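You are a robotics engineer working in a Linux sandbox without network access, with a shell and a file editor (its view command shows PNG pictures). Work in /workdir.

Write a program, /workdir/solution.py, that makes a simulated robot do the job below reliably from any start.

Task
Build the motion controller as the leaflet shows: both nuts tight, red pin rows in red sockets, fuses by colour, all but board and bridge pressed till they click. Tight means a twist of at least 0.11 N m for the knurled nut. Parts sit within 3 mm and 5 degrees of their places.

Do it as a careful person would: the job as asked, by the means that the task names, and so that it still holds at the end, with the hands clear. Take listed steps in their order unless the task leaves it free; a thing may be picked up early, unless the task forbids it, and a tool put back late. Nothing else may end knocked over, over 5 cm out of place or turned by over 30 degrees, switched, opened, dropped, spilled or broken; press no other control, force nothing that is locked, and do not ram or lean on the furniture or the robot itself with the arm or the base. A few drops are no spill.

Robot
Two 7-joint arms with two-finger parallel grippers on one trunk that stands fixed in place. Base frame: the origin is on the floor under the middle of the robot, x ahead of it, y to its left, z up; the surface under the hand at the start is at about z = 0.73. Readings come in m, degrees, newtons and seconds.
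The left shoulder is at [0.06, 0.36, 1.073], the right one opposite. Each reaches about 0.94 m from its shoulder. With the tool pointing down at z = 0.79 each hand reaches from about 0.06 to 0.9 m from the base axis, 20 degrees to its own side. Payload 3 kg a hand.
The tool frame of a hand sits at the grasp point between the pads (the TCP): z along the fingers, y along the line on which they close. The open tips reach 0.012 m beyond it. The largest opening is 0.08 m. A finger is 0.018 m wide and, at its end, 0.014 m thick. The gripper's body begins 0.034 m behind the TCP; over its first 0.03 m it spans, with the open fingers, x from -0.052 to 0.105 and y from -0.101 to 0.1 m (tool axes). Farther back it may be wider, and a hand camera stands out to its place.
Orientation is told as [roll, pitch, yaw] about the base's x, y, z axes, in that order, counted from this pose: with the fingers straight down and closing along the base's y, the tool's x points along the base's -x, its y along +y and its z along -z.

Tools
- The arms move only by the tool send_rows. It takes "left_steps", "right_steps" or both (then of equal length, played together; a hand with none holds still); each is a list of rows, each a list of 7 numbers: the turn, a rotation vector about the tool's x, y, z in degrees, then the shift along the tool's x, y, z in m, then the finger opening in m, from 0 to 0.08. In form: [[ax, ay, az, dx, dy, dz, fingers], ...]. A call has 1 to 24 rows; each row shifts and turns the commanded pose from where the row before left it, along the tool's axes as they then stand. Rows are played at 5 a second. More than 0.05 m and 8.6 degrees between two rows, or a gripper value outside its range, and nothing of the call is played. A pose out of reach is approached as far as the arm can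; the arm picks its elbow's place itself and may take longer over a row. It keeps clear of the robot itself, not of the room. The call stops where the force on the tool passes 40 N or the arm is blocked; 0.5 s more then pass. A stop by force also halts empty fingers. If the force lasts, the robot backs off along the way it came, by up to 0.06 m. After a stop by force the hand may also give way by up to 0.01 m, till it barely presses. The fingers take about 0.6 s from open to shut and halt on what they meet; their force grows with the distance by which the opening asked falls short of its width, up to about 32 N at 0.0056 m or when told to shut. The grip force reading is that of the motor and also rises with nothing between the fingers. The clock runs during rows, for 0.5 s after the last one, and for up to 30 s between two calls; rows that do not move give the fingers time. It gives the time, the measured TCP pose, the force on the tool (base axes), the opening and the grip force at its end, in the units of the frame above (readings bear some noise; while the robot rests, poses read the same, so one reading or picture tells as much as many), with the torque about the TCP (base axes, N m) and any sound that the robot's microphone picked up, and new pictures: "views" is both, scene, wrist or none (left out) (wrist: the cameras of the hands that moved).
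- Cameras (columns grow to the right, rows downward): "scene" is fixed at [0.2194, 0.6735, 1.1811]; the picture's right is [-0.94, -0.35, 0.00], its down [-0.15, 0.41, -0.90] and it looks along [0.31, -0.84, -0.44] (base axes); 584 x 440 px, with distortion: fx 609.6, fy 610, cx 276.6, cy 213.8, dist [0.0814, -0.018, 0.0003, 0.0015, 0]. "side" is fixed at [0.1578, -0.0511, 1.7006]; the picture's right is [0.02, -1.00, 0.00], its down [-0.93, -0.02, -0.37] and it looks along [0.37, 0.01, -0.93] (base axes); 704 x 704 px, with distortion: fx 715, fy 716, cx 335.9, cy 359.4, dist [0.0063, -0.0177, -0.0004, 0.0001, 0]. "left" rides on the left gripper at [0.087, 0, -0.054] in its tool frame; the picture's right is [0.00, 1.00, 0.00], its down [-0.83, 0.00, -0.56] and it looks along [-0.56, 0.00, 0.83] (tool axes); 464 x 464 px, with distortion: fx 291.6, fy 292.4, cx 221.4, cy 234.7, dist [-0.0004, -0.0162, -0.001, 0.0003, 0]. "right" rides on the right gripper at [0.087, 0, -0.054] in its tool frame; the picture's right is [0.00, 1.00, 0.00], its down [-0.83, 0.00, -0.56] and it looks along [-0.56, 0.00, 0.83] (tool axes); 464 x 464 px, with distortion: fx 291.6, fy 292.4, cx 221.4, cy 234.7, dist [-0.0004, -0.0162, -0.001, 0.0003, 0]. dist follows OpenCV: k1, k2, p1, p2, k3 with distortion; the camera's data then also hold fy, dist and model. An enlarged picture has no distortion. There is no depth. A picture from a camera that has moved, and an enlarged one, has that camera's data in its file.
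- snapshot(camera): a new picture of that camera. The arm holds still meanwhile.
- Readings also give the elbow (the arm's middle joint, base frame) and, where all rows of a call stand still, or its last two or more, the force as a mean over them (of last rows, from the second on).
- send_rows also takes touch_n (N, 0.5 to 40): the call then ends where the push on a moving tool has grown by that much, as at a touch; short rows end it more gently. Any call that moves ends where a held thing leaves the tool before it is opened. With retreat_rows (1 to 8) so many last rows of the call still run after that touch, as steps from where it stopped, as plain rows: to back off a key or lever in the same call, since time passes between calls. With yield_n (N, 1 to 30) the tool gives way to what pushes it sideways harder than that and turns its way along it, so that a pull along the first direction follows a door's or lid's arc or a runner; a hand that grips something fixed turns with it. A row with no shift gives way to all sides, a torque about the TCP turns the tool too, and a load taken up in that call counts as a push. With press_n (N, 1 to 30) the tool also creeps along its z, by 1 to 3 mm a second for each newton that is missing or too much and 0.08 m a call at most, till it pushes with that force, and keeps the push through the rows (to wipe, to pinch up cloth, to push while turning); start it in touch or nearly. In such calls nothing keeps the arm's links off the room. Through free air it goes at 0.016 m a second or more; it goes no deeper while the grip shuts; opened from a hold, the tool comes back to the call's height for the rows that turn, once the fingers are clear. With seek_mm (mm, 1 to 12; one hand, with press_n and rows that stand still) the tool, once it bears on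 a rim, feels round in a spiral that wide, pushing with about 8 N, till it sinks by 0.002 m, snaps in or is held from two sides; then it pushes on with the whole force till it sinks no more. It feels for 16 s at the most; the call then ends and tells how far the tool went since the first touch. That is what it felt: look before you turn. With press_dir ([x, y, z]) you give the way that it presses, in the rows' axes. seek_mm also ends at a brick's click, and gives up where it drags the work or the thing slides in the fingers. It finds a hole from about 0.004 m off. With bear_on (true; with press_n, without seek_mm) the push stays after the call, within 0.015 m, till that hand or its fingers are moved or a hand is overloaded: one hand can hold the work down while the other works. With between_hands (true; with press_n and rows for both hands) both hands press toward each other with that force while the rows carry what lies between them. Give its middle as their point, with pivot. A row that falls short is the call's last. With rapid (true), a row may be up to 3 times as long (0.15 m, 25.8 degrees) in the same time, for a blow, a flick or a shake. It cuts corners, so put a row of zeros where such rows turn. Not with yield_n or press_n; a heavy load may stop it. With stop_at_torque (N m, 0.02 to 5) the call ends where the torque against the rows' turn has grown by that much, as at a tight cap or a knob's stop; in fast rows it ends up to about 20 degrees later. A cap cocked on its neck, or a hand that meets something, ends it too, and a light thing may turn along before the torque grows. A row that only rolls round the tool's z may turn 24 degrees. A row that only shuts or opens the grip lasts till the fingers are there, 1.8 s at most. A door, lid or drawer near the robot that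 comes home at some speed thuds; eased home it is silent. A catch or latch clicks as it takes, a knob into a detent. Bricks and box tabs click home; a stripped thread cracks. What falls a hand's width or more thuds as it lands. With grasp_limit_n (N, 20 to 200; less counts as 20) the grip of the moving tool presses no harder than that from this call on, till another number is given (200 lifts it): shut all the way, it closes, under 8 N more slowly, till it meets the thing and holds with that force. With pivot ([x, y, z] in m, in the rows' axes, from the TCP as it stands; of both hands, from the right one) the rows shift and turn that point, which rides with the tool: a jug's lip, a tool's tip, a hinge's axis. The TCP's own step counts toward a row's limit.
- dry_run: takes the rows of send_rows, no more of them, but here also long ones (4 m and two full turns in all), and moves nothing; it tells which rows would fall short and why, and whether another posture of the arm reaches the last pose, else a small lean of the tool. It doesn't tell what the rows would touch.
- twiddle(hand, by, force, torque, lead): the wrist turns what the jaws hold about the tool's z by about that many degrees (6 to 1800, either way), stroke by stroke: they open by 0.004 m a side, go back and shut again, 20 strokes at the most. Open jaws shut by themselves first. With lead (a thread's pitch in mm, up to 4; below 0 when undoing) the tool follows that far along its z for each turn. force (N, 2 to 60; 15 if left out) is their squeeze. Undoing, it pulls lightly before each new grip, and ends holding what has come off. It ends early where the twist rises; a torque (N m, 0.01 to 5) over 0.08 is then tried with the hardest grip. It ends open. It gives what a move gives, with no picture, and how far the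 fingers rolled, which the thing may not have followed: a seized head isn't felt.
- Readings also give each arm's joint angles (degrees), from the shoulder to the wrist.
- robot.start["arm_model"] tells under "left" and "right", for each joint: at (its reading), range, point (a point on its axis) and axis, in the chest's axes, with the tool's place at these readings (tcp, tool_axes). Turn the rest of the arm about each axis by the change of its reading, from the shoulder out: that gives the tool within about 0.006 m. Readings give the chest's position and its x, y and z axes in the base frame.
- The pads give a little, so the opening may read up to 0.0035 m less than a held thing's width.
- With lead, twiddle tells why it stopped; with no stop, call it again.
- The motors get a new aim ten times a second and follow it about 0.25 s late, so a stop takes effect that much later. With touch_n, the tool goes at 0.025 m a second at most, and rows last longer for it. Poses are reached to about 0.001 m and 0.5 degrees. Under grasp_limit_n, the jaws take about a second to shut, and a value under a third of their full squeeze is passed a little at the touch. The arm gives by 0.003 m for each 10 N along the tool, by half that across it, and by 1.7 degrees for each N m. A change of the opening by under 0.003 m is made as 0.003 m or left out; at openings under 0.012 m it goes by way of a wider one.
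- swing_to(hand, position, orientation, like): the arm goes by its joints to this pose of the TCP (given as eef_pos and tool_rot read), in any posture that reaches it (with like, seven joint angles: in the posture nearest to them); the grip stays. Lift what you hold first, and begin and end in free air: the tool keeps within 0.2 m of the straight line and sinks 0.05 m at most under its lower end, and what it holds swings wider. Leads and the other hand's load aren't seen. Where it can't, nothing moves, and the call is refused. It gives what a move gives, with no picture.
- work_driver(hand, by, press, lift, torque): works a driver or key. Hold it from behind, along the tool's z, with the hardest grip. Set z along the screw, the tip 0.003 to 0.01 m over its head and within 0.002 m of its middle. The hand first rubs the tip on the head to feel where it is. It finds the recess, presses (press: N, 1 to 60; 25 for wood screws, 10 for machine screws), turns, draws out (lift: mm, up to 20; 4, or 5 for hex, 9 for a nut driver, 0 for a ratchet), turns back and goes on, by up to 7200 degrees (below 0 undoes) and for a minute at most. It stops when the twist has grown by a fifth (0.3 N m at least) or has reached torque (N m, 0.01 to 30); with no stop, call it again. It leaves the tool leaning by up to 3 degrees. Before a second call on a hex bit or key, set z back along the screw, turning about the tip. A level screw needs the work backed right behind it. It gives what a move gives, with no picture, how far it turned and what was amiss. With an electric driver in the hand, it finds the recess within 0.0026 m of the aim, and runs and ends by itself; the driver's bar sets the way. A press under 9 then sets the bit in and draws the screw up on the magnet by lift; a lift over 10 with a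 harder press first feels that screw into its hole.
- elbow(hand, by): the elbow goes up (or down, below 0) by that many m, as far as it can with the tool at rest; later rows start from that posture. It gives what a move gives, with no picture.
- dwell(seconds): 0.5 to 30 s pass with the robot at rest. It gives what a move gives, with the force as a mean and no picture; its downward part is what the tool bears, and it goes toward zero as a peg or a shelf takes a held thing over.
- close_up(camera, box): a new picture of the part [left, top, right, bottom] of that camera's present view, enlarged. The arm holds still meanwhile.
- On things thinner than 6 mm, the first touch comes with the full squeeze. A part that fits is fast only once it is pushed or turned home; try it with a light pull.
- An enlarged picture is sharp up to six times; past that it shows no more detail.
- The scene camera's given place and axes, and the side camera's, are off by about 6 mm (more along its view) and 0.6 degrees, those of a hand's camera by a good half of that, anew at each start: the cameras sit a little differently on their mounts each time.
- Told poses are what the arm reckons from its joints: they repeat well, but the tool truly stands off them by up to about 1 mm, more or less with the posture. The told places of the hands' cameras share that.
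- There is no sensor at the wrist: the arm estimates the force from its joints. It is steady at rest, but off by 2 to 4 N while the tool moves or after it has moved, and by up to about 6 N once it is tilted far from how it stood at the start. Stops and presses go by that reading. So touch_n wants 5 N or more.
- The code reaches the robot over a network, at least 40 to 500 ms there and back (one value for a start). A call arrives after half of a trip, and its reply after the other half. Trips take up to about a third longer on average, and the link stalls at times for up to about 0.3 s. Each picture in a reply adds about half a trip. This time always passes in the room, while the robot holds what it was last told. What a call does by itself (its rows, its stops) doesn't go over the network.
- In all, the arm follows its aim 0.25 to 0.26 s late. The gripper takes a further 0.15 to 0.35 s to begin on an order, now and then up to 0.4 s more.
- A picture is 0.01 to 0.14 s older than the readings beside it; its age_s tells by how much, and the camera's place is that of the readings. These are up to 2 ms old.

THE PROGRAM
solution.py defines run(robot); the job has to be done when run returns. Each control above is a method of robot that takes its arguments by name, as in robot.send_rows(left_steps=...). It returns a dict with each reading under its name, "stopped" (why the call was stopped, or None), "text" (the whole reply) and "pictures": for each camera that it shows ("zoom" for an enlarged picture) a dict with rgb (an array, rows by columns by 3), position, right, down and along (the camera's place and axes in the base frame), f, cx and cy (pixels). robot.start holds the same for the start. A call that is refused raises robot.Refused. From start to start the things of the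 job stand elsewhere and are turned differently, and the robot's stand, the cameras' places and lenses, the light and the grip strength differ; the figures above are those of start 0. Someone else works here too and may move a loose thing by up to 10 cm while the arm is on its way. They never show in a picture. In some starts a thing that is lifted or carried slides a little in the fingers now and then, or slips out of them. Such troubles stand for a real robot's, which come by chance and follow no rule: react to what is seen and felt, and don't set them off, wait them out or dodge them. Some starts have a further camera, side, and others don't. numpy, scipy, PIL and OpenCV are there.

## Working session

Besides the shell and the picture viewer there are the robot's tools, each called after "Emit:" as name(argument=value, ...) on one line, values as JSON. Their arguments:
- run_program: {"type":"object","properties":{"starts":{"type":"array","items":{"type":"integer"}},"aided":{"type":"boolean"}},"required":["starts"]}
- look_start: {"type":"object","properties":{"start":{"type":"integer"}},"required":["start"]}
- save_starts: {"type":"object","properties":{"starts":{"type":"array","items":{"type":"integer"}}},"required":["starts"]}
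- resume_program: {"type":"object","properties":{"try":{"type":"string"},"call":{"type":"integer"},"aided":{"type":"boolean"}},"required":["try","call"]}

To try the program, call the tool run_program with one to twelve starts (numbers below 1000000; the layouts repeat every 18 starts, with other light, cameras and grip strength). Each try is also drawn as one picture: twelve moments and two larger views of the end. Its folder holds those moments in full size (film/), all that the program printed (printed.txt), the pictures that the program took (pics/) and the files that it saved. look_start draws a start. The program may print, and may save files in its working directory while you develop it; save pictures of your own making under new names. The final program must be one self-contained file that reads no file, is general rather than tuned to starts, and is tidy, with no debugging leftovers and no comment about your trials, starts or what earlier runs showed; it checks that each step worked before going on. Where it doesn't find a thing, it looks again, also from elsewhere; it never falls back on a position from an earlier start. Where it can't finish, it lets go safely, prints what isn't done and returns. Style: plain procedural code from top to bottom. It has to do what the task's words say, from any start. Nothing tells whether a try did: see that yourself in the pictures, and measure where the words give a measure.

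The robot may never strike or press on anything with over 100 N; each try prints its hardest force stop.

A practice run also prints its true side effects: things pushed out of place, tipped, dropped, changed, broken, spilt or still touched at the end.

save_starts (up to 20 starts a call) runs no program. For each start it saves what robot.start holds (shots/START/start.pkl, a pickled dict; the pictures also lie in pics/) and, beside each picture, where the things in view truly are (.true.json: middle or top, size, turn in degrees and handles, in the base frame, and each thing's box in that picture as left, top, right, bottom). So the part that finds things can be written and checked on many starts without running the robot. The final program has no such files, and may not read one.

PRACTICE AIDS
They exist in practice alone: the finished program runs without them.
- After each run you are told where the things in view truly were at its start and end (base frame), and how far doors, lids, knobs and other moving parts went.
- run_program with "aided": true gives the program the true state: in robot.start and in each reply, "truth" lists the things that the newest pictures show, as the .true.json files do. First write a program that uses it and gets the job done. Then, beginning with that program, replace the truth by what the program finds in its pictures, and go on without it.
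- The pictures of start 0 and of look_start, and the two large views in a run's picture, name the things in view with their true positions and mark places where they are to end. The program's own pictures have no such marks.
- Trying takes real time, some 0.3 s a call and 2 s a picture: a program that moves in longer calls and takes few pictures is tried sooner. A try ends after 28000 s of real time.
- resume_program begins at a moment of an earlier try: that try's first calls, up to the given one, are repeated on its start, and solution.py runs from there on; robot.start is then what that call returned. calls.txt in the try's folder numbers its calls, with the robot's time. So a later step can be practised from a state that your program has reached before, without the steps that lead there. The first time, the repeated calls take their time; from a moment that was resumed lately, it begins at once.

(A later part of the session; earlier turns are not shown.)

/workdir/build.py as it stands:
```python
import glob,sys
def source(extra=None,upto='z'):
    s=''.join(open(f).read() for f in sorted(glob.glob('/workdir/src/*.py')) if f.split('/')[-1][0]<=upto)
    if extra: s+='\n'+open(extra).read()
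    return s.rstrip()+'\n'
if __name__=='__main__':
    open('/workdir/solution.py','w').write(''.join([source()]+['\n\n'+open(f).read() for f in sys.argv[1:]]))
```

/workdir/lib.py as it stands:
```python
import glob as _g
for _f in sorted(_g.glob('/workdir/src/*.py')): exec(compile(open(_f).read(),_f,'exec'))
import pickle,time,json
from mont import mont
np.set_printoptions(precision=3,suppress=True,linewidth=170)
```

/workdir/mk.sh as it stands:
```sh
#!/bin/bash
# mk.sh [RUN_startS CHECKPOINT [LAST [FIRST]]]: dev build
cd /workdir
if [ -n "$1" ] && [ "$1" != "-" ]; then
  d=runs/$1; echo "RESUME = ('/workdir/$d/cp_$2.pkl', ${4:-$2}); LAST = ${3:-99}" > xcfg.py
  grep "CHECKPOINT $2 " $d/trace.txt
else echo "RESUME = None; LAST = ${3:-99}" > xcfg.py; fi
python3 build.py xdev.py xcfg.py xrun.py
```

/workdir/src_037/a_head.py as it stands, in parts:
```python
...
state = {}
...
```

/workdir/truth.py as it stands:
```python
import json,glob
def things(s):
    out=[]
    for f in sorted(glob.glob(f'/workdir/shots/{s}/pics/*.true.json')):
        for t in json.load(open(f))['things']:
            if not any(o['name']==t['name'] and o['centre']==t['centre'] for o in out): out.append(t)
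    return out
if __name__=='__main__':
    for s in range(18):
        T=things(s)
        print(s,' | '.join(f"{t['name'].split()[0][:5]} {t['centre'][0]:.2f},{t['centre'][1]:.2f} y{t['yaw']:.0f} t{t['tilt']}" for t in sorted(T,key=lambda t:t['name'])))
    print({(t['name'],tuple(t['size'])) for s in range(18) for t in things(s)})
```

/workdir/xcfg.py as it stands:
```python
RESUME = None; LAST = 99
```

```bash
cd /workdir; cat src/j_handle.py src/k_seat.py
```

```text
# ---------------------------------------------------------------------------------------------
# Picking parts up, passing them over and putting them down
# ---------------------------------------------------------------------------------------------

def is_holding(hand, width):
    gap = float(reading(hand, "finger_gap"))
    return max(width - 4.5 * MM, 1.2 * MM) < gap < width + 2 * MM


def check_held(hand):
    """Makes sure by feel and by sight that the part is in the hand, and measures it there."""
    arm = arms[hand]
    kind = arm["thing"]["kind"]
    if not is_holding(hand, arm["width"]):
        raise Trouble(f"the {kind} has left the hand")
    if not measure_held(hand):
        raise Trouble(f"the {kind} is not seen in the hand")


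def close_on(hand, thing, place, grip):
    """Shuts the fingers on a part."""
    arm = arms[hand]
    held = inverse(arm["at"]) @ place
    set_fingers(hand, 0)
    if not is_holding(hand, grip["width"]):
        set_fingers(hand, max(opened(grip, PICK_PLAY), float(reading(hand, "finger_gap")) + SEAT_PLAY))
        back_off(hand)
        raise Trouble(f"the fingers missed the {thing['kind']}")
    # The pads bring the part to their middle and square it up.
    error = to_vector(held @ grip["pose"]) * (1, 0, 1, 0, 1, 0)
    arm.update(thing=thing, held=from_vector(error) @ inverse(grip["pose"]), width=grip["width"])


def let_go(hand, play):
    arm = arms[hand]
    set_fingers(hand, max(opened(arm, play), float(reading(hand, "finger_gap")) + play))
    arm.update(thing=None, held=None)


def back_off(hand, distance=BACK):
    tool = arms[hand]["at"]
    slide(hand, tool @ shift(z=-0.012), tool @ shift(z=-distance), step=0.015)


def pick(thing, way):
    """Takes the part off the table; says False if it lies otherwise than the plan supposed."""
    hand, grip, kind, planned = way["hand"], way["grip"], thing["kind"], thing["pose"]
    state["tried"].append((hand, planned @ grip["pose"]))
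    swing(hand, way["start"], way["angles"], opened(grip, PICK_PLAY))
    pictures = ()
    for back in (NEAR, 0.0):
        place, pictures = measure_loose(hand, thing, pictures)
        if place is None:
            slide(hand, way["start"])
            find_again(thing)
            return False
        thing["pose"] = nearest_twin(kind, place, planned)
        tool = thing["pose"] @ grip["pose"]
        if not is_near(thing["pose"], planned, 0.006, 8):
            state["tried"].pop()
            slide(hand, way["start"])
            return False
        if back:
            slide(hand, tool @ shift(z=-back))
    slide(hand, tool, step=0.007, touch_n=8)
    thing["lost"] = True
    close_on(hand, thing, thing["pose"], grip)
    thing["lost"] = False
    slide(hand, raised(tool, 0.008), tool @ inverse(planned @ grip["pose"]) @ way["out"], step=0.015)
    check_held(hand)
    return True


def put_down(plan):
    way = plan["drop"]
    hand = way["hand"]
    arm = arms[hand]
    thing = arm["thing"]
    swing(hand, way["out"], follow(hand, way["angles"], way["out"]))
    measure_held(hand)
    tool = plan["release"] @ inverse(arm["held"])
    if not is_near(tool, plan["release"] @ way["grip"]["pose"], 0.006, 10):
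        tool = plan["release"] @ way["grip"]["pose"]
    slide(hand, raised(tool, 0.014), step=0.02, touch_n=8)
    slide(hand, raised(tool, -0.002), step=0.002, touch_n=5)
    let_go(hand, PICK_PLAY)
    thing["pose"] = plan["spot"]
    back_off(hand, NEAR)
    slide(hand, tool @ inverse(plan["release"] @ way["grip"]["pose"]) @ way["start"])


def pass_over(giver, taken, meeting):
    """The other hand takes the part out of the giver's fingers."""
    taker, thing = OTHER[giver], arms[giver]["thing"]
    kind = thing["kind"]
    swing(giver, meeting["place"] @ inverse(arms[giver]["held"]), meeting["angles"][giver])
    check_held(giver)
    given = dict(pose=inverse(arms[giver]["held"]), width=arms[giver]["width"])
    grips = [dict(taken, pose=taken["pose"] @ shift(z=-back * MM)) for back in (0, 1, 2)]
    taken = next((grip for grip in grips if hands_clear(given, grip) > 1.5 * MM), None)
    if taken is None:
        raise Trouble(f"the {kind} sits too deep in the fingers")
    swing(taker, thing["pose"] @ taken["pose"] @ shift(z=-BACK), meeting["angles"][taker], opened(taken, PICK_PLAY))
    pictures = []
    for reach, back in ((0.008, NEAR), (0.003, 0.0)):
        pictures.append(look_at(taker, outline(kind, thing["pose"]), reach + 0.003))
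        axes = arms[taker]["at"][:3, :3]
        place, score, _ = identify(pictures, thing, taker, [thing["pose"]], reach, (2, 2, 1.5, 1.5, 1.5, 1.5), axes,
                                   axes[:, 2])
        if score <= LIKELY:
            back_off(taker)
            raise Trouble(f"the {kind} is not seen in the other hand")
        thing["pose"] = place
        slide(taker, place @ taken["pose"] @ shift(z=-back), step=0.015 if back else 0.007, touch_n=None if back else 8)
    close_on(taker, thing, place, taken)
    let_go(giver, PICK_PLAY)
    back_off(giver)
    if kind in FUSES and is_holding(taker, taken["width"]):
        return look_across(taker)
    park(giver)
    check_held(taker)


def rake(thing, plan):
    """Draws a part over the table with the shut fingers, and looks where it has come to lie."""
    hand = plan["hand"]
    swing(hand, plan["start"], plan["angles"], WIDEST / 2)
    place, _ = measure_loose(hand, thing)
    if place is not None and is_near(nearest_twin(thing["kind"], place, thing["pose"]), thing["pose"], 0.005, 15):
        change = pose(centre_of(thing["kind"], place) - centre_of(thing["kind"], thing["pose"]))
        set_fingers(hand, 0)
        slide(hand, change @ plan["tool"] @ shift(z=-NEAR))
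        if not slide(hand, change @ plan["tool"], step=0.005, touch_n=6):
            slide(hand, raised(arms[hand]["at"], MM))
        slide(hand, pose(plan["way"] * RAKE) @ arms[hand]["at"], step=0.005, touch_n=10)
        slide(hand, pose(-plan["way"] * 0.008) @ arms[hand]["at"], raised(arms[hand]["at"], LIFT))
        thing["pose"] = pose(plan["way"] * (RAKE - 0.005)) @ place
    if not measure_anew(thing, thing["pose"]):
        find_again(thing)


def make_way(thing, depth):
    """Frees a part that can't be gripped: moves the one that hems it in, or draws it out. Says if it found a way."""
    near = neighbours(thing) if depth < 2 else []
    blockers = (other for other in near if ways_to_lift(thing["kind"], thing["pose"], surroundings(thing, other)))
    blocker = next(blockers, None)
    plan = None if blocker else raking_plan(thing)
    if plan:
        rake(thing, plan)
    elif near:
        relocate(blocker or near[0], depth + 1)
    return bool(plan or near)


def relocate(thing, depth=0):
    """Moves a part to where there is a plan for it."""
    kind = thing["kind"]
    for _ in range(5):
        picks = ways_to_lift(kind, thing["pose"], surroundings(thing))
        plan = picks and moving_plan(thing, picks, ways_to_seat(thing, seat_of(last_step(kind))), foreseen(thing))
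        if plan and pick(thing, plan["pick"]):
            return put_down(plan)
        if not plan and not make_way(thing, depth):
            break
    thing["lost"] = True
    raise Trouble(f"the {kind} can't be moved")


def make_room():
    """Has a closer look at fuses by the rack, and moves the parts that the growing controller would hem in."""
    for thing in loose_parts():
        lumps = placed(thing["pose"], BULK[thing["kind"]])
        gaps = {kind: clearance(lumps, placed(all_of(kind)[0]["pose"], BULK[kind]), 0.2) for kind in ("rack", "power supply")}
        if thing["kind"] in FUSES and gaps["rack"] < 0.005 and not measure_anew(thing, thing["pose"]):
            find_again(thing)
        if gaps["power supply"] < 0.12:
            picks = ways_to_lift(thing["kind"], thing["pose"], foreseen(thing, *loose_parts()))
            if not any(way["cost"] < 6 for way in picks):
                relocate(thing)


def lay_down(hand):
    """Puts the part in the hand on a free spot of the table: flat if it hangs nearly so, else as it hangs."""
    arm = arms[hand]
    thing = arm["thing"]
    picks = [dict(hand=hand, grip=dict(pose=inverse(arm["held"]), width=arm["width"], cost=0), cost=0)]
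    hanging = pose(rotation=(FINGERS_DOWN @ arm["held"])[:3, :3])
    flat = ways_to_rest(thing["kind"], hanging)[0]
    plans = ((flat[2, :3] @ hanging[2, :3] > 0.8 and ways_to_lay(thing, picks, flat, most=0.05))
             or ways_to_lay(thing, picks, hanging, most=0.05))
    if not plans:
        raise Trouble(f"there is no room to lay the {thing['kind']} down")
    put_down(plans[0])


def recover():
    """Lays down what the hands still hold, and finds the parts that are astray."""
    for hand, arm in arms.items():
        thing = arm["thing"]
        if thing is None:
            continue
        if reading(hand, "finger_gap") > 1.2 * MM:
            lay_down(hand)
        else:
            thing["pose"] = resting(thing["kind"], (arm["at"] @ arm["held"])[:2, 3], WAYS_TO_LIE[thing["kind"]][0])
            let_go(hand, PICK_PLAY)
        thing["lost"] = True
    for thing in things:
        if thing["lost"]:
            find_again(thing)


def fetch(step):
    """Gets a part for this step into a hand, in a grip in which it can be seated; gives the way to its seat."""
    kind = STEPS[step][0]
    for _ in range(8):
        loose = [thing for thing in all_of(kind) if not thing["seated"]]
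        endings = ways_to_seat(loose[0], seat_of(step))
        if not endings:
            raise Trouble(f"no hand reaches the seat of the {kind}")
        for thing in loose:
            plan = best_plan(kind, thing["pose"], endings, surroundings(thing))
            if plan:
                break
        else:
            relocate(loose[0])
            continue
        if pick(thing, plan["pick"]):
            if "meeting" in plan:
                pass_over(plan["pick"]["hand"], plan["taken"], plan["meeting"])
            ending, grip = plan["ending"], plan.get("taken", plan["pick"]["grip"])
            return dict(ending, twin=ending["twin"] @ ending["grip"]["pose"] @ inverse(grip["pose"]))
    raise Trouble(f"the {kind} could not be taken")


# ---------------------------------------------------------------------------------------------
# Seating parts
# ---------------------------------------------------------------------------------------------

# How far above its seat a part begins to meet what it is seated on, and how near it comes once it has entered (mm).
ENTRY = {"board": (12, 1.5), "nut": (10.4, 6.5), "driver": (6, 3.2), "block": (8, 3.5), "radio": (6.7, 3.2),
         "post": (12.3, 4.5), "bridge": (10.3, 1.8), "fan": (6, 3.2), **dict.fromkeys(FUSES, (6.8, 3.5))}
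SILENT = ("board", "bridge", "nut")
# How far above its seat a nut takes the thread, and the thread's pitch.
NUT_HEIGHT, PITCH = 4.4 * MM, 0.7 * MM
# The twist (N m) and the angle with which a nut is tried.
TIGHT, TRIAL = 0.13, 30


def height_over(hand, tool):
    return arms[hand]["at"][2, 3] - tool[2, 3]


def has_clicked():
    return "snap" in state["heard"] or "click" in state["heard"]


def push_down(hand, force, **options):
    arm = arms[hand]
    down = (arm["at"][:3, :3].T @ (0, 0, -1)).tolist()
    rows = {hand + "_steps": [[0.0] * 6 + [arm["opening"]]] * 8}
    settle(hand, state["robot"].send_rows(**rows, press_n=force, press_dir=down, **(options or dict(yield_n=2))))


def bring_over(step, way):
    """Brings the part in the hand just above its seat; gives the tool's pose once it is home, or None if in doubt."""
    hand = way["hand"]
    arm = arms[hand]
    kind, before = arm["thing"]["kind"], arm["held"]
    entry = ENTRY[kind][0] * MM
    stages = ((0.006, entry + 0.006), (0.0, entry + 0.002))
    swing(hand, way["start"], way["angles"])
    if kind == "board":
        # The board hides the power supply from a camera right above it.
        stages = ((0.006, way["start"][2, 3] - (seat_of(step) @ inverse(before))[2, 3]),)
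        slide(hand, max((way["start"] @ shift(y=aside) for aside in (0.075, -0.075)),
                        key=lambda tool: clearance(placed(tool, present_tool(hand)), state["room"][1:], 0.3)))
    for reach, height in stages:
        check_held(hand)
        if not is_near(before, arm["held"], 0.002, 5):
            return None
        if not measure_controller(hand, seat_of(step), reach):
            find_controller()
            return None
        home = seat_of(step) @ way["twin"] @ inverse(arm["held"])
        slide(hand, raised(home, height), step=0.015 if reach else 0.003)
    if kind == "board":
        slide(hand, raised(home, entry + 0.002), step=0.007)
    return home


def lower(hand, home, seeking):
    """Lowers the held part till it touches; once it is in the mouth of its seat, presses it with growing force."""
    kind = arms[hand]["thing"]["kind"]
    entry, entered = np.array(ENTRY[kind]) * MM
    state["heard"] = ""
    depth, step = (NUT_HEIGHT - MM, MM) if kind == "nut" else (-2 * MM, 2 * MM)
    slide(hand, raised(home, depth), step=step, touch_n=5)
    if seeking and height_over(hand, home) > entry - MM:
        push_down(hand, 8, seek_mm=2.5)
    for force in (8, 12) if kind in SILENT else (8, 14, 20, 27):
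        if not has_clicked() and (entered if kind in SILENT else -2 * MM) < height_over(hand, home) < entry - MM:
            push_down(hand, force)
    if seeking and kind in SILENT and entered < height_over(hand, home) < entry - MM:
        push_down(hand, 8, seek_mm=2.5)


def enter(step, way):
    """Puts the part in the hand into its seat, measuring again where it meets a rim."""
    hand = way["hand"]
    arm = arms[hand]
    kind = arm["thing"]["kind"]
    park(OTHER[hand])
    for attempt in range(6):
        if attempt and kind not in LARGE:
            look_across(hand)
        grip = dict(pose=inverse(arm["held"]), width=arm["width"], cost=0)
        tool = seat_of(step) @ way["twin"] @ grip["pose"]
        if not is_near(raised(tool, way["start"][2, 3] - tool[2, 3]), way["start"], 0.008, 10):
            way = (way_to_seat(hand, kind, seat_of(step), grip, surroundings())
                   or way_to_seat(hand, kind, seat_of(step), grip, obstacles()))
            if way is None:
                break
        home = bring_over(step, way)
        if home is None:
            continue
        lower(hand, home, seeking=attempt > 0)
        if kind not in SILENT:
            if has_clicked():
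                return
            measure_held(hand)
        height = (arm["at"] @ arm["held"] - seat_of(step))[2, 3]
        if height < ENTRY[kind][1] * MM and is_holding(hand, arm["width"]):
            return
        slide(hand, raised(arm["at"], 0.02))
    raise Trouble(f"the {kind} does not go into its seat")


def press_on_top(hand, thing):
    """Presses a part that has been let go with the tips of the shut fingers, till it clicks."""
    top = moved(thing["pose"], (0, 0, MODELS[thing["kind"]]["high"][:, 2].max()))
    tool = arms[hand]["at"]
    lowest_tip = moved(tool, (np.clip(-50 * tool[2, 0], -6, 6) * MM, 0, 11.5 * MM))
    tool = pose(top - lowest_tip) @ tool
    set_fingers(hand, 0)
    slide(hand, raised(tool, 0.008))
    slide(hand, raised(tool, -0.002), step=0.002, touch_n=5)
    for force in (12, 18, 24, 30):
        if not has_clicked():
            push_down(hand, force)
    slide(hand, raised(tool, 0.025))
    set_fingers(hand, WIDEST / 3)


def height_seen(hand, thing, slack):
    """How far above its seat the camera sees a part that has been let go; None if it isn't seen there."""
    picture = look_at(hand, outline(thing["kind"], thing["pose"]), 0.006)
    candidates = [raised(thing["pose"], height * MM) for height in (0, 1.5, 3, 4.5)]
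    fits = [identify([picture], thing, hand, [place], 0, slack) for place in candidates]
    place, score, _ = max(fits, key=lambda fit: fit[2])
    return place[2, 3] - thing["pose"][2, 3] if score > SURE else None


def stroke(hand, count):
    """Turns the nut between the fingers by that many strokes."""
    opening = arms[hand]["opening"]
    back = [(-ROLL, opening)] * ROLLS
    rows = back + [(0, opening), (0, 0)] + [(ROLL, 0)] * 2 * ROLLS + [(0, 0), (0, opening)] + back
    steps = [[0, 0, roll, 0, 0, 0, gap] for roll, gap in rows] * count
    settle(hand, state["robot"].send_rows(**{hand + "_steps": steps}))
    if state["reply"]["stopped"]:
        set_fingers(hand, opening)


def is_tight(hand):
    """Whether the nut between the fingers holds against more than the twist that counts as tight."""
    opening = arms[hand]["opening"]
    reply = state["robot"].twiddle(hand=hand, by=TRIAL, force=60, torque=TIGHT)
    settle(hand, reply)
    set_fingers(hand, opening)
    return "torque asked for" in (reply["stopped"] or "")


def tighten(hand, thing, step):
    """Runs the nut down its stud, stroke by stroke, till it is seen to be down and felt to be tight."""
    arm = arms[hand]
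    opening = arm["opening"]
    grip = min((raised(top_grips("nut")[0]["pose"] @ side, NUT_HEIGHT) for side in (np.eye(4), HALF_TURN)),
               key=lambda one: apart(seat_of(step) @ one, arm["at"])[1])
    slide(hand, seat_of(step) @ grip)
    # The twist is tried on the side that is away from the drivers' sockets.
    aside = turn("z", -TRIAL if STEPS[step][1][0, 3] < 0 else 0)
    height = NUT_HEIGHT
    for _ in range(16):
        for _ in range(int(min(height / PITCH * 90 / (ROLL * ROLLS) + 1.5, 4))):
            if not is_near(arm["at"], seat_of(step) @ grip, 0.8 * MM, 5):
                slide(hand, seat_of(step) @ grip)
            stroke(hand, 2)
        measure_controller(hand, seat_of(step), 0.004)
        thing["pose"] = seat_of(step)
        height = height_seen(hand, thing, (0.3, 0.3, 3, 0.2, 0.2, 0.1))
        slide(hand, seat_of(step) @ grip @ aside)
        if height is None:
            gap = set_fingers(hand, 0)
            set_fingers(hand, opening)
            if gap < 10 * MM:
                thing["lost"] = True
                raise Trouble("the nut has left its stud")
        height = max(height or 0, 0)
        if height < 1.2 * MM and is_tight(hand):
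            return
    state["undone"].append("the tightening of a nut")


def is_home(hand, thing):
    """Whether a part that has been let go lies on its seat; one that clicks is pressed till it does."""
    if thing["kind"] in LARGE:
        height = height_seen(hand, thing, (0.5, 0.5, 3, 1, 1, 0.5))
        return height is not None and height < 2 * MM
    if not has_clicked():
        press_on_top(hand, thing)
    return has_clicked()


def seat_part(step, way):
    hand = way["hand"]
    arm = arms[hand]
    thing = arm["thing"]
    kind = thing["kind"]
    enter(step, way)
    let_go(hand, SEAT_PLAY)
    thing.update(pose=seat_of(step), lost=False)
    if kind == "nut":
        tighten(hand, thing, step)
    slide(hand, raised(arm["at"], 0.012), raised(arm["at"], 0.03), step=0.015)
    if kind != "nut" and not is_home(hand, thing):
        thing["lost"] = True
        raise Trouble(f"the {kind} is not home in its seat")
    thing["seated"] = True


# ---------------------------------------------------------------------------------------------
# The job
# ---------------------------------------------------------------------------------------------

def carry_out(step):
    seat_part(step, fetch(step))


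def persist(action, *arguments):
    """Tries an action several times, putting things right in between."""
    for attempt in range(6):
        try:
            recover()
            return action(*arguments)
        except Trouble as trouble:
            if attempt == 5:
                raise
            print(f"Trying again: {trouble}.")


def clear_hands():
    """Lays down what the hands still hold and takes them away from the work."""
    for hand in HANDS:
        for action in (lay_down, park) if arms[hand]["thing"] else (park,):
            try:
                action(hand)
            except Trouble as trouble:
                print(f"While clearing the hands: {trouble}.")
            if arms[hand]["thing"]:
                slide(hand, raised(arms[hand]["at"], state["table"] - arms[hand]["at"][2, 3]), touch_n=5)
                let_go(hand, PICK_PLAY)
                back_off(hand)


def run(robot):
    begin(robot)
    done = 0
    try:
        for action in (survey, find_controller, make_room):
            persist(action)
        for step in range(len(STEPS)):
            persist(carry_out, step)
            done += 1
    except Trouble as trouble:
        print(f"Stopped: {trouble}.")
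    clear_hands()
    undone = state["undone"] + [kind for kind, _ in STEPS[done:]]
    print("Not done: " + ", ".join(undone) + "." if undone else "The motion controller is built.")
```

```bash
cd /workdir; export OMP_NUM_THREADS=1; cat t7.py; cat xdev.py xrun.py; timeout 500 python3 t7.py 13 | tail -40
```

```text
import sys
from lib import *
import truth
def setup(n):
    d=pickle.load(open(f'v/lay{n}.pkl','rb')); things.clear()
    things.extend(dict(kind=k,pose=p,seated=False,lost=False) for k,p in d['things']); [a.update(thing=None) for a in arms.values()]
    state.update(table=0.73,wall=d['wall'],leaflets=d['leaflets'],room=np.vstack([TABLE,d['wall'],d['leaflets']]),tried=[],front=0)
    state['front']=corners_of(obstacles()[len(state['room']):])[:,0].min()
    rack=all_of('rack')[0]
    for t in truth.things(n):
        if 'fuse' in t['name'] and 'rack' not in t['name']:
            f=min([x for x in things if x['kind'] in FUSES],key=lambda x:np.linalg.norm(x['pose'][:2,3]-t['centre'][:2]))
            if t['centre'][2]>0.743: f['pose']=min([rack['pose']@s for s in RACK_SEATS],key=lambda p:np.linalg.norm(p[:2,3]-t['centre'][:2]))
            elif t['centre'][2]>0.7335: f['pose']=raised(f['pose'],t['centre'][2]-0.7325)
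def relocate(thing,depth=0):
    kind=thing['kind']
    for _ in range(4):
        picks=ways_to_lift(kind,thing['pose'],surroundings(thing))
        if picks: break
        near=neighbours(thing) if depth<2 else []
        b=next((o for o in near if ways_to_lift(kind,thing['pose'],surroundings(thing,o))),None)
        p=None if b else raking_plan(thing)
        if p: thing['pose']=pose(p['way']*0.055)@thing['pose']; LINE.append(f'[RAKE {p["way"].round(1)} {p["tool"][:3,2].round(1)} {p["tool"][2,3]:.3f}]'); continue
        if not near: return 'BLOCKED'
        b=b or near[0]
        s=relocate(b,depth+1); LINE.append(f'[{b["kind"][:3]} {s}]')
    else: return 'BLOCKED'
    m=moving_plan(thing,picks,ways_to_seat(thing,seat_of(last_step(kind))),foreseen(thing))
    if not m: return 'NOMOVE'
    thing['pose']=m['spot']; return 'm'+m['pick']['hand'][0]
LINE=[]
if __name__=='__main__':
  for n in map(int,sys.argv[1:]):
    setup(n); t0=time.process_time(); LINE[:]=[f'{n}:']
    for th in loose_parts():
        if clearance(placed(th['pose'],BULK[th['kind']]),placed(all_of('power supply')[0]['pose'],BULK['power supply'][:1]),0.2)<0.12 and not any(w['cost']<6 for w in ways_to_lift(th['kind'],th['pose'],foreseen(th,*loose_parts()))):
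            LINE.append(f'early {th["kind"][:3]} {relocate(th)}')
    for step,(kind,_) in enumerate(STEPS):
        t=time.process_time(); seat=seat_of(step); tag=''
        for _ in range(3):
            loose=[x for x in all_of(kind) if not x['seated']]; E=ways_to_seat(loose[0],seat); p=None
            for th in loose:
                p=best_plan(kind,th['pose'],E,surroundings(th))
                if p: break
            if p or not E: break
            tag+=relocate(loose[0])
        LINE.append(f"{kind[:3]}:{tag}"+('NOSEAT' if not E else 'NOPLAN' if not p else f"{p['pick']['hand'][0].upper()}{'>' if 'meeting' in p else ''}{p['cost']:.0f}"+(f"l{p['ending']['grip']['cost']*10:.0f}" if p['ending']['grip']['cost']>1 else ''))+(f'({time.process_time()-t:.0f}s)' if time.process_time()-t>8 else ''))
        th.update(pose=seat,seated=True)
    print(' '.join(LINE),f'{time.process_time()-t0:.0f}s',flush=True)
import pickle, time, os, sys
np.set_printoptions(precision=2, suppress=True, linewidth=170)
_print = print
def print(*a, **k):
    with open('trace.txt', 'a') as f: _print(*a, file=f)
    s = ' '.join(map(str, a))
    if s.startswith(('Trying', 'Stopped', 'The motion', 'While', 'Trace')): _print('#%d %s' % (DEV['calls'], s[:110] if not s.startswith('Trace') else s[-600:]))
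DEV = dict(calls=0, say=False, shots=[], fits=[], draw=True)
class Proxy:
    def __init__(s, robot): s._r = robot; s.Refused = robot.Refused; s.start = robot.start
    def __getattr__(s, name):
        f = getattr(s._r, name)
        def call(**k):
            r = f(**k); DEV['calls'] += 1
            if name == 'close_up':
                z = dict(r['pictures']['zoom']); del z['rgb']
                DEV['shots'].append(dict(z, hand=k['camera'], call=DEV['calls']))
            else:
                if r.get('stopped'): print('  #%d %s STOPPED: %s' % (DEV['calls'], name, r['stopped'].split(';')[0]))
                extra = {a[:40]: str(b)[:90] for a, b in r.items() if not a.startswith(('left_', 'right_', 'chest', 'time_s', 'text', 'pictures', 'stop', 'right joints', 'left joints', 'stops so'))}
                if extra: print('  #%d' % DEV['calls'], extra)
                if DEV['say']:
                    print('  #%d %s' % (DEV['calls'], name), ' | '.join(l for l in r['text'].splitlines() if not l.startswith(('left_', 'right_', 'chest', 'time_s'))))
            return r
        return call
_take = take_picture
def take_picture(hand, box):
    p = _take(hand, box); p['id'] = len(DEV['shots']) - 1; DEV['shots'][-1].update(pose=p['pose'], gains=arms[hand]['gains']); return p
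_fit = fit_pose
def kind_of(model): return next((k for k, m in MODELS.items() if m is model), None)
def fit_pose(pictures, model, place, slack, others=(), axes=None, windows=(6, 4, 2.5, 1.5)):
    out = _fit(pictures, model, place, slack, others, axes, windows)
    if DEV.get('log') and kind_of(model):
        DEV['fits'].append(dict(model=model if kind_of(model) == 'controller' else None, ids=[p['id'] for p in pictures], kind=kind_of(model), start=place, slack=slack, axes=axes, out=out, call=DEV['calls'],
                                others=[(kind_of(m) or -2 * m['high'][0, 1], p) for m, p in others]))
    return out
def _wrap(name, show):
    f = globals()[name]
    def g(*a, **k):
        pre = show(a, k, None, None); out = f(*a, **k); show(a, k, out, pre); return out
    globals()[name] = g
def delta(a, b):
    v = to_vector(inverse(a) @ b); return np.r_[v[:3] / MM, np.degrees(v[3:])].round(1)
_wrap('identify', lambda a, k, out, pre: a[1]['pose'] if out is None else print('  #%d %s %s %s %.2f' % (DEV['calls'], sys._getframe(2).f_code.co_name, a[2], delta(pre, out[0]), out[1])))
def checkpoint(name):
    keep = {k: v for k, v in state.items() if k not in ('robot', 'reply')}
    pickle.dump(dict(things=things, arms=arms, state=keep, calls=DEV['calls'], reply={k: v for k, v in state['reply'].items() if k != 'pictures'}), open(f'cp_{name}.pkl', 'wb')); finish()
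    print('CHECKPOINT', name, 'call', DEV['calls'], 'time', state['reply']['time_s'])
def restore(robot, path):
    cv2.setNumThreads(1); d = pickle.load(open(path, 'rb')); things[:] = d['things']; arms.update(d['arms']); state.update(d['state'], robot=Proxy(robot), reply=robot.start); DEV.update(calls=d['calls'], log=True)
def finish():
    pickle.dump(dict(shots=DEV['shots'], fits=DEV['fits']), open('log.pkl', 'wb'))
import traceback
def _trace(name, show):
    f = globals()[name]
    def g(*a, **k):
        print('#%d t=%.0f cpu=%.0f %s %s' % (DEV['calls'], state['reply']['time_s'], time.process_time(), name, show(*a)), flush=True)
        try: return f(*a, **k)
        except Trouble as t:
            print('#%d TROUBLE in %s: %s' % (DEV['calls'], name, t), flush=True); raise
    globals()[name] = g
def _where(t): return '%s at %s up %.2f' % (t['kind'], t['pose'][:3, 3].round(4).tolist(), t['pose'][2, 2])
_trace('pick', lambda t, w: _where(t) + ' %s cost %.1f w %.1f' % (w['hand'], w['cost'], w['grip']['width'] / MM))
_trace('put_down', lambda p: str(p['spot'][:3, 3].round(3).tolist()))
_trace('pass_over', lambda g, *a: g)
_trace('relocate', lambda t, *a: _where(t))
_trace('rake', lambda t, p: _where(t))
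_trace('find_again', lambda t: _where(t))
_trace('measure_anew', lambda t, g: _where(t))
_trace('look_across', lambda h: h)
_trace('find_controller', lambda: '')
_trace('enter', lambda s, w: '%d %s %s' % (s, STEPS[s][0], w['hand']))
_trace('press_on_top', lambda h, t: t['kind'])
_trace('tighten', lambda *a: '')
_height_over = height_over
def height_over(hand, tool):
    h = _height_over(hand, tool); print('  #%d height %.1f off %s F %s gap %.1f' % (DEV['calls'], h / MM, ((arms[hand]['at'] - tool)[:2, 3] / MM).round(1), reading(hand, 'force').round(1), reading(hand, 'finger_gap') / MM)); return h
_tight = is_tight
def is_tight(*a):
    at = arms[a[0]]['at']; t = _tight(*a); print('  #%d tight %s' % (DEV['calls'], t), delta(at, arms[a[0]]['at'])); return t
_sj = swing_joints
def swing_joints(hand, place, angles, splits=2):
    if splits == 1: print('  #%d SPLIT' % DEV['calls'], hand, posture(hand).round(0).tolist(), angles.round(0).tolist(), posture(OTHER[hand]).round(0).tolist())
    return _sj(hand, place, angles, splits)
_co = close_on
def close_on(hand, *a):
    _co(hand, *a); print('  #%d closed gap %.1f grip %.1f' % (DEV['calls'], reading(hand, 'finger_gap') / MM, reading(hand, 'grasp_force')))
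_height_seen = height_seen
def height_seen(*a):
    h = _height_seen(*a); print('  height seen', None if h is None else round(h / MM, 2)); return h

_recover = recover
def recover():
    if any(a['thing'] for a in arms.values()) or any(t['lost'] for t in things): checkpoint('r%d' % DEV['calls'])
    return _recover()
_trace('lay_down', lambda h: h)

def run(robot):
    first = -3
    if RESUME:
        restore(robot, RESUME[0]); first = RESUME[1]
    else:
        begin(Proxy(robot))
    DEV['log'] = True
    try:
        for step in range(first, min(LAST, len(STEPS))):
            if step < 0: persist((survey, find_controller, make_room)[step + 3])
            else: persist(carry_out, step)
            if step == -3: DEV['fits'].clear()
            checkpoint(str(step + 1))
        print("The motion controller is built.")
    except Trouble as trouble:
        print(f"Stopped: {trouble}."); checkpoint('stop')
    except Exception:
        print(traceback.format_exc()); checkpoint('stop'); return
    finish()
    clear_hands()
13: early blu mr boa:R0 nut:R1 nut:R1 dri:L>3 dri:L>4 dri:L>4 dri:L>4 dri:L>5 dri:L>3 [RAKE [-0.5  0.9  0. ] [ 0.4 -0.6 -0.7] 0.748] red:mrR>5(9s) blu:R>5 yel:R>7l15 blo:R>4 blo:mrL>3 blo:mrL>3 rad:R1 pos:R0 pos:R0 bri:R1 fan:R1 52s
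```

```bash
cd /workdir; python3 - <<'E'
import re
s=open('xdev.py').read()
s=s.replace("DEV.update(calls=d['calls'], log=True)","DEV.update(calls=d['calls'], log=True); state.setdefault('front', 0.33)")
open('xdev.py','w').write(s)
E
./mk.sh; cat st.py
```

```text
import sys,re,glob
for d in sorted(sum([glob.glob(f'/workdir/runs/{a}*') for a in sys.argv[1:]],[])):
    out=[]; last=None
    for l in open(d+'/trace.txt'):
        m=re.search(r' enter (\d+) (\w\w\w)',l)
        if m: out.append(' '+m[2]+':')
        m=re.search(r'#(\d+) height (\S+) off',l)
        if m and out and m[1]!=last: out.append(m[2]+','); last=m[1]
        if 'snap' in l: out.append('!')
        if ' look_across' in l: out.append('X')
        if ' press_on_top' in l: out.append('P')
        if l.startswith('Trying'): out.append('T')
        if 'tight ' in l: out.append(l.split()[2][0].lower())
    print(d.split('/')[-1],''.join(out))
```

Emit:
run_program(starts=[0,3,4,6])

```text
start 0: the program ran to its end; ended at 1104 s after 650 calls; force stops 0; side effects: none; picture: runs/038_start0/film.png
truly, at the start (base frame, m): power supply middle [0.503, -0.131, 0.755], turned -90.0 degrees; control board middle [0.603, 0.095, 0.742], turned -70.0 degrees; fan bridge middle [0.383, -0.11, 0.736], turned 91.0 degrees; stepper driver middle [0.442, 0.121, 0.737], turned -56.0 degrees; stepper driver middle [0.569, 0.26, 0.737], turned -10.0 degrees; stepper driver middle [0.469, 0.238, 0.737], turned -176.0 degrees; stepper driver middle [0.38, 0.204, 0.737], turned -178.0 degrees; stepper driver middle [0.423, 0.058, 0.737], turned 23.0 degrees; stepper driver middle [0.385, 0.156, 0.737], turned 66.0 degrees; radio module middle [0.392, -0.346, 0.738], turned 6.0 degrees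; ten amp fuse middle [0.579, -0.39, 0.733], turned -101.0 degrees; fifteen amp fuse middle [0.621, -0.211, 0.733], turned 50.0 degrees; twenty amp fuse middle [0.665, -0.327, 0.745], turned -89.0 degrees; terminal block middle [0.488, -0.268, 0.736], turned 58.0 degrees; terminal block middle [0.671, -0.121, 0.736], turned 108.0 degrees; terminal block middle [0.61, -0.091, 0.736], turned -112.0 degrees
truly, at the end (base frame, m): power supply middle [0.502, -0.132, 0.755], turned -91.0 degrees; control board middle [0.505, -0.132, 0.782], turned -91.0 degrees; fan bridge middle [0.383, -0.11, 0.736], turned 91.0 degrees; stepper driver middle [0.536, -0.12, 0.787], turned -91.0 degrees; stepper driver middle [0.536, -0.192, 0.787], turned -91.0 degrees; stepper driver middle [0.537, -0.096, 0.787], turned -91.0 degrees; stepper driver middle [0.537, -0.072, 0.787], turned -91.0 degrees; stepper driver middle [0.536, -0.144, 0.787], turned -90.0 degrees; stepper driver middle [0.536, -0.168, 0.787], turned -91.0 degrees; radio module middle [0.392, -0.346, 0.738], turned 6.0 degrees; ten amp fuse middle [0.502, -0.082, 0.785], turned 89.0 degrees; fifteen amp fuse middle [0.502, -0.106, 0.785], turned 90.0 degrees; twenty amp fuse middle [0.665, -0.328, 0.745], turned -89.0 degrees; terminal block middle [0.488, -0.268, 0.736], turned 58.0 degrees; terminal block middle [0.671, -0.121, 0.736], turned 108.0 degrees; terminal block middle [0.61, -0.091, 0.736], turned -112.0 degrees
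#259 Trying again: the driver has left the hand.
#532 Trying again: the fingers missed the yellow fuse.
#555 Trying again: the fingers missed the yellow fuse.
#578 Trying again: the fingers missed the yellow fuse.
#601 Trying again: the fingers missed the yellow fuse.
#624 Trying again: the fingers missed the yellow fuse.
#648 Stopped: the fingers missed the yellow fuse.

start 3: the program ran to its end; ended at 1481 s after 901 calls; force stops 0; side effects: none; picture: runs/038_start3/film.png
truly, at the start (base frame, m): power supply middle [0.561, -0.141, 0.755], turned -17.0 degrees; control board middle [0.615, 0.079, 0.742], turned -103.0 degrees; fan bridge middle [0.377, -0.118, 0.736], turned -87.0 degrees; stepper driver middle [0.449, 0.059, 0.737], turned 119.0 degrees; stepper driver middle [0.447, 0.276, 0.737], turned -82.0 degrees; stepper driver middle [0.384, 0.217, 0.737], turned -97.0 degrees; stepper driver middle [0.487, 0.14, 0.737], turned -149.0 degrees; stepper driver middle [0.501, 0.247, 0.737], turned -74.0 degrees; stepper driver middle [0.45, 0.186, 0.737], turned -44.0 degrees; radio module middle [0.354, -0.342, 0.738], turned 84.0 degrees; ten amp fuse middle [0.681, -0.449, 0.733], turned 62.0 degrees; fifteen amp fuse middle [0.573, -0.317, 0.733], turned -100.0 degrees; twenty amp fuse middle [0.709, -0.363, 0.733], turned -25.0 degrees; terminal block middle [0.78, -0.423, 0.736], turned -70.0 degrees; terminal block middle [0.519, -0.339, 0.736], turned -51.0 degrees; terminal block middle [0.392, -0.259, 0.736], turned -138.0 degrees
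truly, at the end (base frame, m): power supply middle [0.56, -0.141, 0.755], turned -17.0 degrees; control board middle [0.561, -0.138, 0.782], turned -17.0 degrees; fan bridge middle [0.57, -0.11, 0.819], turned -17.0 degrees; stepper driver middle [0.605, -0.119, 0.787], turned -17.0 degrees; stepper driver middle [0.513, -0.091, 0.787], turned -17.0 degrees; stepper driver middle [0.559, -0.105, 0.787], turned -17.0 degrees; stepper driver middle [0.536, -0.098, 0.787], turned -17.0 degrees; stepper driver middle [0.582, -0.112, 0.787], turned -17.0 degrees; stepper driver middle [0.628, -0.126, 0.787], turned -17.0 degrees; radio module middle [0.593, -0.186, 0.783], turned -17.0 degrees; ten amp fuse middle [0.513, -0.127, 0.785], turned 163.0 degrees; fifteen amp fuse middle [0.535, -0.134, 0.785], turned 163.0 degrees; twenty amp fuse middle [0.589, -0.151, 0.785], turned 162.0 degrees; terminal block middle [0.548, -0.175, 0.785], turned -17.0 degrees; terminal block middle [0.496, -0.159, 0.785], turned -17.0 degrees; terminal block middle [0.522, -0.167, 0.785], turned -17.0 degrees
#412 Trying again: the right arm was stopped on its way: stopped (right hand): the held thing left the tool; the co
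#824 Trying again: the fan has left the hand.
#898 The motion controller is built.

start 4: the program ran to its end; ended at 875 s after 536 calls; force stops 0; side effects: none; picture: runs/038_start4/film.png
truly, at the start (base frame, m): power supply middle [0.49, -0.124, 0.755], turned 134.0 degrees; control board middle [0.489, 0.11, 0.742], turned -87.0 degrees; fan bridge middle [0.327, -0.133, 0.736], turned -90.0 degrees; stepper driver middle [0.361, 0.188, 0.737], turned -139.0 degrees; stepper driver middle [0.268, -0.066, 0.737], turned 144.0 degrees; stepper driver middle [0.657, 0.097, 0.737], turned 64.0 degrees; stepper driver middle [0.304, 0.059, 0.737], turned -173.0 degrees; stepper driver middle [0.39, 0.029, 0.737], turned 177.0 degrees; stepper driver middle [0.589, 0.03, 0.737], turned -169.0 degrees; radio module middle [0.402, -0.433, 0.738], turned -130.0 degrees; ten amp fuse middle [0.608, -0.422, 0.733], turned -140.0 degrees; fifteen amp fuse middle [0.586, -0.299, 0.733], turned 175.0 degrees; twenty amp fuse middle [0.551, -0.381, 0.736], turned -16.0 degrees; terminal block middle [0.265, -0.207, 0.736], turned 140.0 degrees; terminal block middle [0.465, -0.468, 0.736], turned -42.0 degrees; terminal block middle [0.3, -0.434, 0.736], turned 121.0 degrees
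truly, at the end (base frame, m): power supply middle [0.489, -0.126, 0.755], turned 135.0 degrees; control board middle [0.486, -0.128, 0.782], turned 135.0 degrees; fan bridge middle [0.327, -0.133, 0.736], turned -90.0 degrees; stepper driver middle [0.49, -0.176, 0.787], turned 135.0 degrees; stepper driver middle [0.456, -0.142, 0.787], turned 135.0 degrees; stepper driver middle [0.439, -0.125, 0.787], turned 134.0 degrees; stepper driver middle [0.422, -0.108, 0.787], turned 135.0 degrees; stepper driver middle [0.473, -0.159, 0.787], turned 135.0 degrees; stepper driver middle [0.507, -0.193, 0.787], turned 135.0 degrees; radio module middle [0.402, -0.433, 0.738], turned -130.0 degrees; ten amp fuse middle [0.635, -0.504, 0.733], turned -131.0 degrees; fifteen amp fuse middle [0.586, -0.299, 0.733], turned 175.0 degrees; twenty amp fuse middle [0.551, -0.381, 0.736], turned -16.0 degrees; terminal block middle [0.265, -0.207, 0.736], turned 140.0 degrees; terminal block middle [0.465, -0.468, 0.736], turned -42.0 degrees; terminal block middle [0.3, -0.434, 0.736], turned 121.0 degrees
#184 Trying again: the right arm was stopped on its way: stopped (right hand): the held thing left the tool; the co
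#428 Trying again: the fingers missed the red fuse.
#470 Trying again: the red fuse can't be moved.
#486 Trying again: the red fuse can't be moved.
#502 Trying again: the red fuse can't be moved.
#518 Trying again: the red fuse can't be moved.
#534 Stopped: the red fuse can't be moved.

start 6: the program ran to its end; ended at 1385 s after 901 calls; force stops 0; side effects: none; picture: runs/038_start6/film.png
truly, at the start (base frame, m): power supply middle [0.566, -0.247, 0.755], turned 89.0 degrees; control board middle [0.542, -0.023, 0.742], turned -94.0 degrees; fan bridge middle [0.411, -0.253, 0.736], turned 113.0 degrees; stepper driver middle [0.688, -0.036, 0.737], turned -12.0 degrees; stepper driver middle [0.432, -0.028, 0.737], turned -147.0 degrees; stepper driver middle [0.452, 0.065, 0.737], turned -41.0 degrees; stepper driver middle [0.432, -0.095, 0.737], turned -24.0 degrees; stepper driver middle [0.317, -0.19, 0.737], turned 35.0 degrees; stepper driver middle [0.325, -0.314, 0.737], turned -83.0 degrees; radio module middle [0.53, -0.525, 0.738], turned -5.0 degrees; ten amp fuse middle [0.572, -0.537, 0.733], turned -3.0 degrees; fifteen amp fuse middle [0.662, -0.377, 0.733], turned -77.0 degrees; twenty amp fuse middle [0.646, -0.481, 0.733], turned -58.0 degrees; terminal block middle [0.601, -0.579, 0.736], turned 119.0 degrees; terminal block middle [0.524, -0.403, 0.736], turned -45.0 degrees; terminal block middle [0.372, -0.461, 0.736], turned -157.0 degrees
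truly, at the end (base frame, m): power supply middle [0.564, -0.249, 0.755], turned 90.0 degrees; control board middle [0.56, -0.249, 0.782], turned 90.0 degrees; fan bridge middle [0.531, -0.249, 0.819], turned 90.0 degrees; stepper driver middle [0.529, -0.213, 0.787], turned 90.0 degrees; stepper driver middle [0.529, -0.261, 0.787], turned 90.0 degrees; stepper driver middle [0.529, -0.189, 0.787], turned 90.0 degrees; stepper driver middle [0.529, -0.237, 0.787], turned 90.0 degrees; stepper driver middle [0.529, -0.285, 0.787], turned 90.0 degrees; stepper driver middle [0.529, -0.309, 0.787], turned 90.0 degrees; radio module middle [0.598, -0.205, 0.783], turned 90.0 degrees; ten amp fuse middle [0.564, -0.299, 0.785], turned -91.0 degrees; fifteen amp fuse middle [0.564, -0.275, 0.785], turned 89.0 degrees; twenty amp fuse middle [0.564, -0.219, 0.785], turned 90.0 degrees; terminal block middle [0.599, -0.251, 0.785], turned 90.0 degrees; terminal block middle [0.599, -0.305, 0.785], turned 90.0 degrees; terminal block middle [0.599, -0.278, 0.785], turned 90.0 degrees
#312 Trying again: the left arm was stopped on its way: stopped (left hand): the held thing left the tool; the comm
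#430 Trying again: the right arm was stopped on its way: stopped (right hand): the held thing left the tool; the co
#454 Trying again: the right arm was stopped on its way: stopped (right hand): the held thing left the tool; the co
#899 The motion controller is built.
```

```bash
cd /workdir; python3 st.py 038; grep -n "CHECKPOINT" runs/038_start0/trace.txt | tail -12; awk '/CHECKPOINT 11 /{f=1} f' runs/038_start0/trace.txt | head -60 | cut -c1-200; cat f7.py
```

```text
038_start0  boa:1.0, nut:4.3,t nut:4.8,ft dri:1.9,1.6,! dri:X1.5,1.3,1.2,!T dri:1.7,1.5,1.4,! dri:0.5,0.3,0.2,! dri:1.1,0.9,0.8,! dri:1.0,0.9,0.8,0.6,!X red:5.3,5.3,4.8,!X blu:4.0,3.1,!TTTTT
038_start3  boa:0.7, nut:4.6,t nut:4.1,t dri:1.4,1.3,! dri:0.9,0.7,0.6,! dri:1.5,1.3,1.2,! dri:0.7,0.6,! dri:1.1,1.0,0.9,! dri:1.8,1.6,!TX red:4.7,3.9,!X blu:5.3,5.1,!X yel:5.6,5.0,! blo:0.6,0.4,0.2,! blo:2.1,1.9,1.8,! blo:1.6,1.5,1.4,! rad:3.1,2.2,! pos:1.6,1.4,1.3,! pos:0.7,0.3,! bri:0.5,T fan:2.4,2.3,2.2,!
038_start4  boa:1.2, nut:3.5,t nut:3.5,ft dri:T dri:1.7,1.5,1.4,! dri:1.3,1.1,! dri:1.4,1.3,1.1,! dri:0.9,0.8,0.7,0.6,! dri:1.2,1.1,1.0,! dri:1.8,1.6,!TTTTT
038_start6  boa:0.5, nut:4.5,t nut:4.3,t dri:1.9,1.7,! dri:1.5,1.2,1.2,! dri:1.4,! dri:1.7,1.5,1.4,!T dri:5.0,X1.2,0.9,! dri:1.3,1.1,1.0,!TTX red:4.7,2.8,!X blu:6.0,X6.2,3.6,2.8,2.7,!X yel:4.9,3.5,2.0,! blo:5.6,-0.1,-0.4,-0.4,P! blo:1.6,1.4,1.2,! blo:1.5,1.4,1.3,! rad:4.5,3.3,! pos:2.0,1.8,! pos:1.8,1.4,1.3,! bri:0.3, fan:2.9,2.7,2.4,!
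223:CHECKPOINT 6 call 311 time 619.1
250:CHECKPOINT 7 call 348 time 672.7
279:CHECKPOINT 8 call 388 time 727.6
307:CHECKPOINT 9 call 426 time 782.5
334:CHECKPOINT 10 call 467 time 845.8
371:CHECKPOINT 11 call 523 time 930.7
379:CHECKPOINT r532 call 532 time 947.4
395:CHECKPOINT r555 call 555 time 978.1
411:CHECKPOINT r578 call 578 time 1008.8
427:CHECKPOINT r601 call 601 time 1039.1
443:CHECKPOINT r624 call 624 time 1068.7
459:CHECKPOINT stop call 648 time 1099.9
CHECKPOINT 11 call 523 time 930.7
#523 t=931 cpu=105 relocate yellow fuse at [0.6662, -0.3267, 0.7428] up 1.00
#523 t=931 cpu=111 pick yellow fuse at [0.6662, -0.3267, 0.7428] up 1.00 right cost 1.5 w 18.4
  #526 measure_loose right [ 0.   0.1 -0.1 -0.1  0.   0.1] 0.90
  #528 measure_loose right [ 0.  -0.2 -0.1 -0.  -0.   0.1] 0.74
#532 TROUBLE in pick: the fingers missed the yellow fuse
#532 TROUBLE in relocate: the fingers missed the yellow fuse
Trying again: the fingers missed the yellow fuse.
CHECKPOINT r532 call 532 time 947.4
#532 t=947 cpu=111 find_again yellow fuse at [0.6662, -0.3267, 0.7426] up 1.00
  #542 find_again None [ 0.7 -0.4  0.   0.  -0.   0.1] 0.81
#542 t=955 cpu=113 measure_anew yellow fuse at [0.6662, -0.3267, 0.7426] up 1.00
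  #546 measure_anew right [ 1.1  1.6 -2.6 -0.2  0.1 -0.7] 0.73
  #546 measure_anew right [  6.4 -16.1 -13.2 -87.9   2.8  -1.7] 0.03
  #546 measure_anew right [  8.9  -3.2  -7.9   1.5 -92.1  -5.2] 0.24
  #546 measure_anew right [  4.6  -3.8  -2.8 -21.7 177.5  -4.8] 0.11
  #546 measure_anew right [ 1.7  0.8 -4.3  0.2  0.  -0.3] 0.95
#546 t=962 cpu=114 relocate yellow fuse at [0.6662, -0.3264, 0.7425] up 1.00
#546 t=962 cpu=119 pick yellow fuse at [0.6662, -0.3264, 0.7425] up 1.00 right cost 4.5 w 18.4
  #549 measure_loose right [ 0.2 -0.1  0.1 -0.  -0.   0.1] 0.93
  #551 measure_loose right [ 0.  -0.2 -0.3  0.  -0.1  0.1] 0.62
#555 TROUBLE in pick: the fingers missed the yellow fuse
#555 TROUBLE in relocate: the fingers missed the yellow fuse
Trying again: the fingers missed the yellow fuse.
CHECKPOINT r555 call 555 time 978.1
#555 t=978 cpu=119 find_again yellow fuse at [0.6665, -0.3262, 0.7423] up 1.00
  #565 find_again None [ 0.5 -0.1  0.   0.  -0.   0. ] 0.81
#565 t=986 cpu=120 measure_anew yellow fuse at [0.6665, -0.3262, 0.7423] up 1.00
  #569 measure_anew right [-2.1  1.6 -2.9 -0.3  0.  -0.2] 0.79
  #569 measure_anew right [  5.4 -16.5 -13.1 -87.2 -13.   14. ] 0.04
  #569 measure_anew right [  -3.2   -2.3   -5.9 -129.9    1.2 -123.3] 0.37
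  #569 measure_anew right [  1.1  -3.5  -1.  -14.3 178.6  -0.1] 0.11
  #569 measure_anew right [-1.7  1.  -4.3  0.2  0.3 -0.3] 0.89
#569 t=992 cpu=121 relocate yellow fuse at [0.666, -0.3257, 0.7425] up 1.00
#569 t=992 cpu=126 pick yellow fuse at [0.666, -0.3257, 0.7425] up 1.00 right cost 7.7 w 18.4
  #572 measure_loose right [   0.1   -0.1    0.2    1.1   -2.3 -179.5] 0.91
  #574 measure_loose right [-0.   0.1  0.2  0.1  0.1 -0.1] 0.65
#578 TROUBLE in pick: the fingers missed the yellow fuse
#578 TROUBLE in relocate: the fingers missed the yellow fuse
Trying again: the fingers missed the yellow fuse.
CHECKPOINT r578 call 578 time 1008.8
#578 t=1009 cpu=127 find_again yellow fuse at [0.6659, -0.3256, 0.7428] up 1.00
  #588 find_again None [ 0.6 -0.2 -0.   0.  -0.   0.1] 0.81
#588 t=1016 cpu=128 measure_anew yellow fuse at [0.6659, -0.3256, 0.7428] up 1.00
  #592 measure_anew right [ 1.7  1.6 -3.   0.9  0.3 -0.5] 0.79
  #592 measure_anew right [  5.1 -15.9 -14.5 -85.9  13.8 -16.8] 0.01
  #592 measure_anew right [  9.5  -2.9  -7.8   1.3 -91.7  -5.7] 0.22
  #592 measure_anew right [  4.6  -5.   -2.2  18.1 178.1  -0.9] 0.11
  #592 measure_anew right [ 2.2  1.1 -4.4  1.4  0.4 -0.4] 0.94
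#592 t=1023 cpu=129 relocate yellow fuse at [0.666, -0.3258, 0.7424] up 1.00
#592 t=1023 cpu=134 pick yellow fuse at [0.666, -0.3258, 0.7424] up 1.00 right cost 10.6 w 18.4
  #595 measure_loose right [-0.1 -0.2  0.  -0.1  0.   0.3] 0.94
  #597 measure_loose right [ 0.   0.1  0.1 -0.1 -0.1 -0. ] 0.88
#601 TROUBLE in pick: the fingers missed the yellow fuse
#601 TROUBLE in relocate: the fingers missed the yellow fuse
Trying again: the fingers missed the yellow fuse.
CHECKPOINT r601 call 601 time 1039.1
#601 t=1039 cpu=134 find_again yellow fuse at [0.6662, -0.3258, 0.7425] up 1.00
  #611 find_again None [ 0.4 -0.2 -0.   0.  -0.   0. ] 0.81
#611 t=1047 cpu=135 measure_anew yellow fuse at [0.6662, -0.3258, 0.7425] up 1.00
from lg import *
ims=[]
for a in sys.argv[1:]:
    run,cs=a.split(':'); L=Log(run); ims+=[L.show(abs(int(c)),int(c)>0) for c in cs.split(',')]
mont(ims,'v/a.jpg',min(3,len(ims)) if len(ims)!=4 else 2,340)
```

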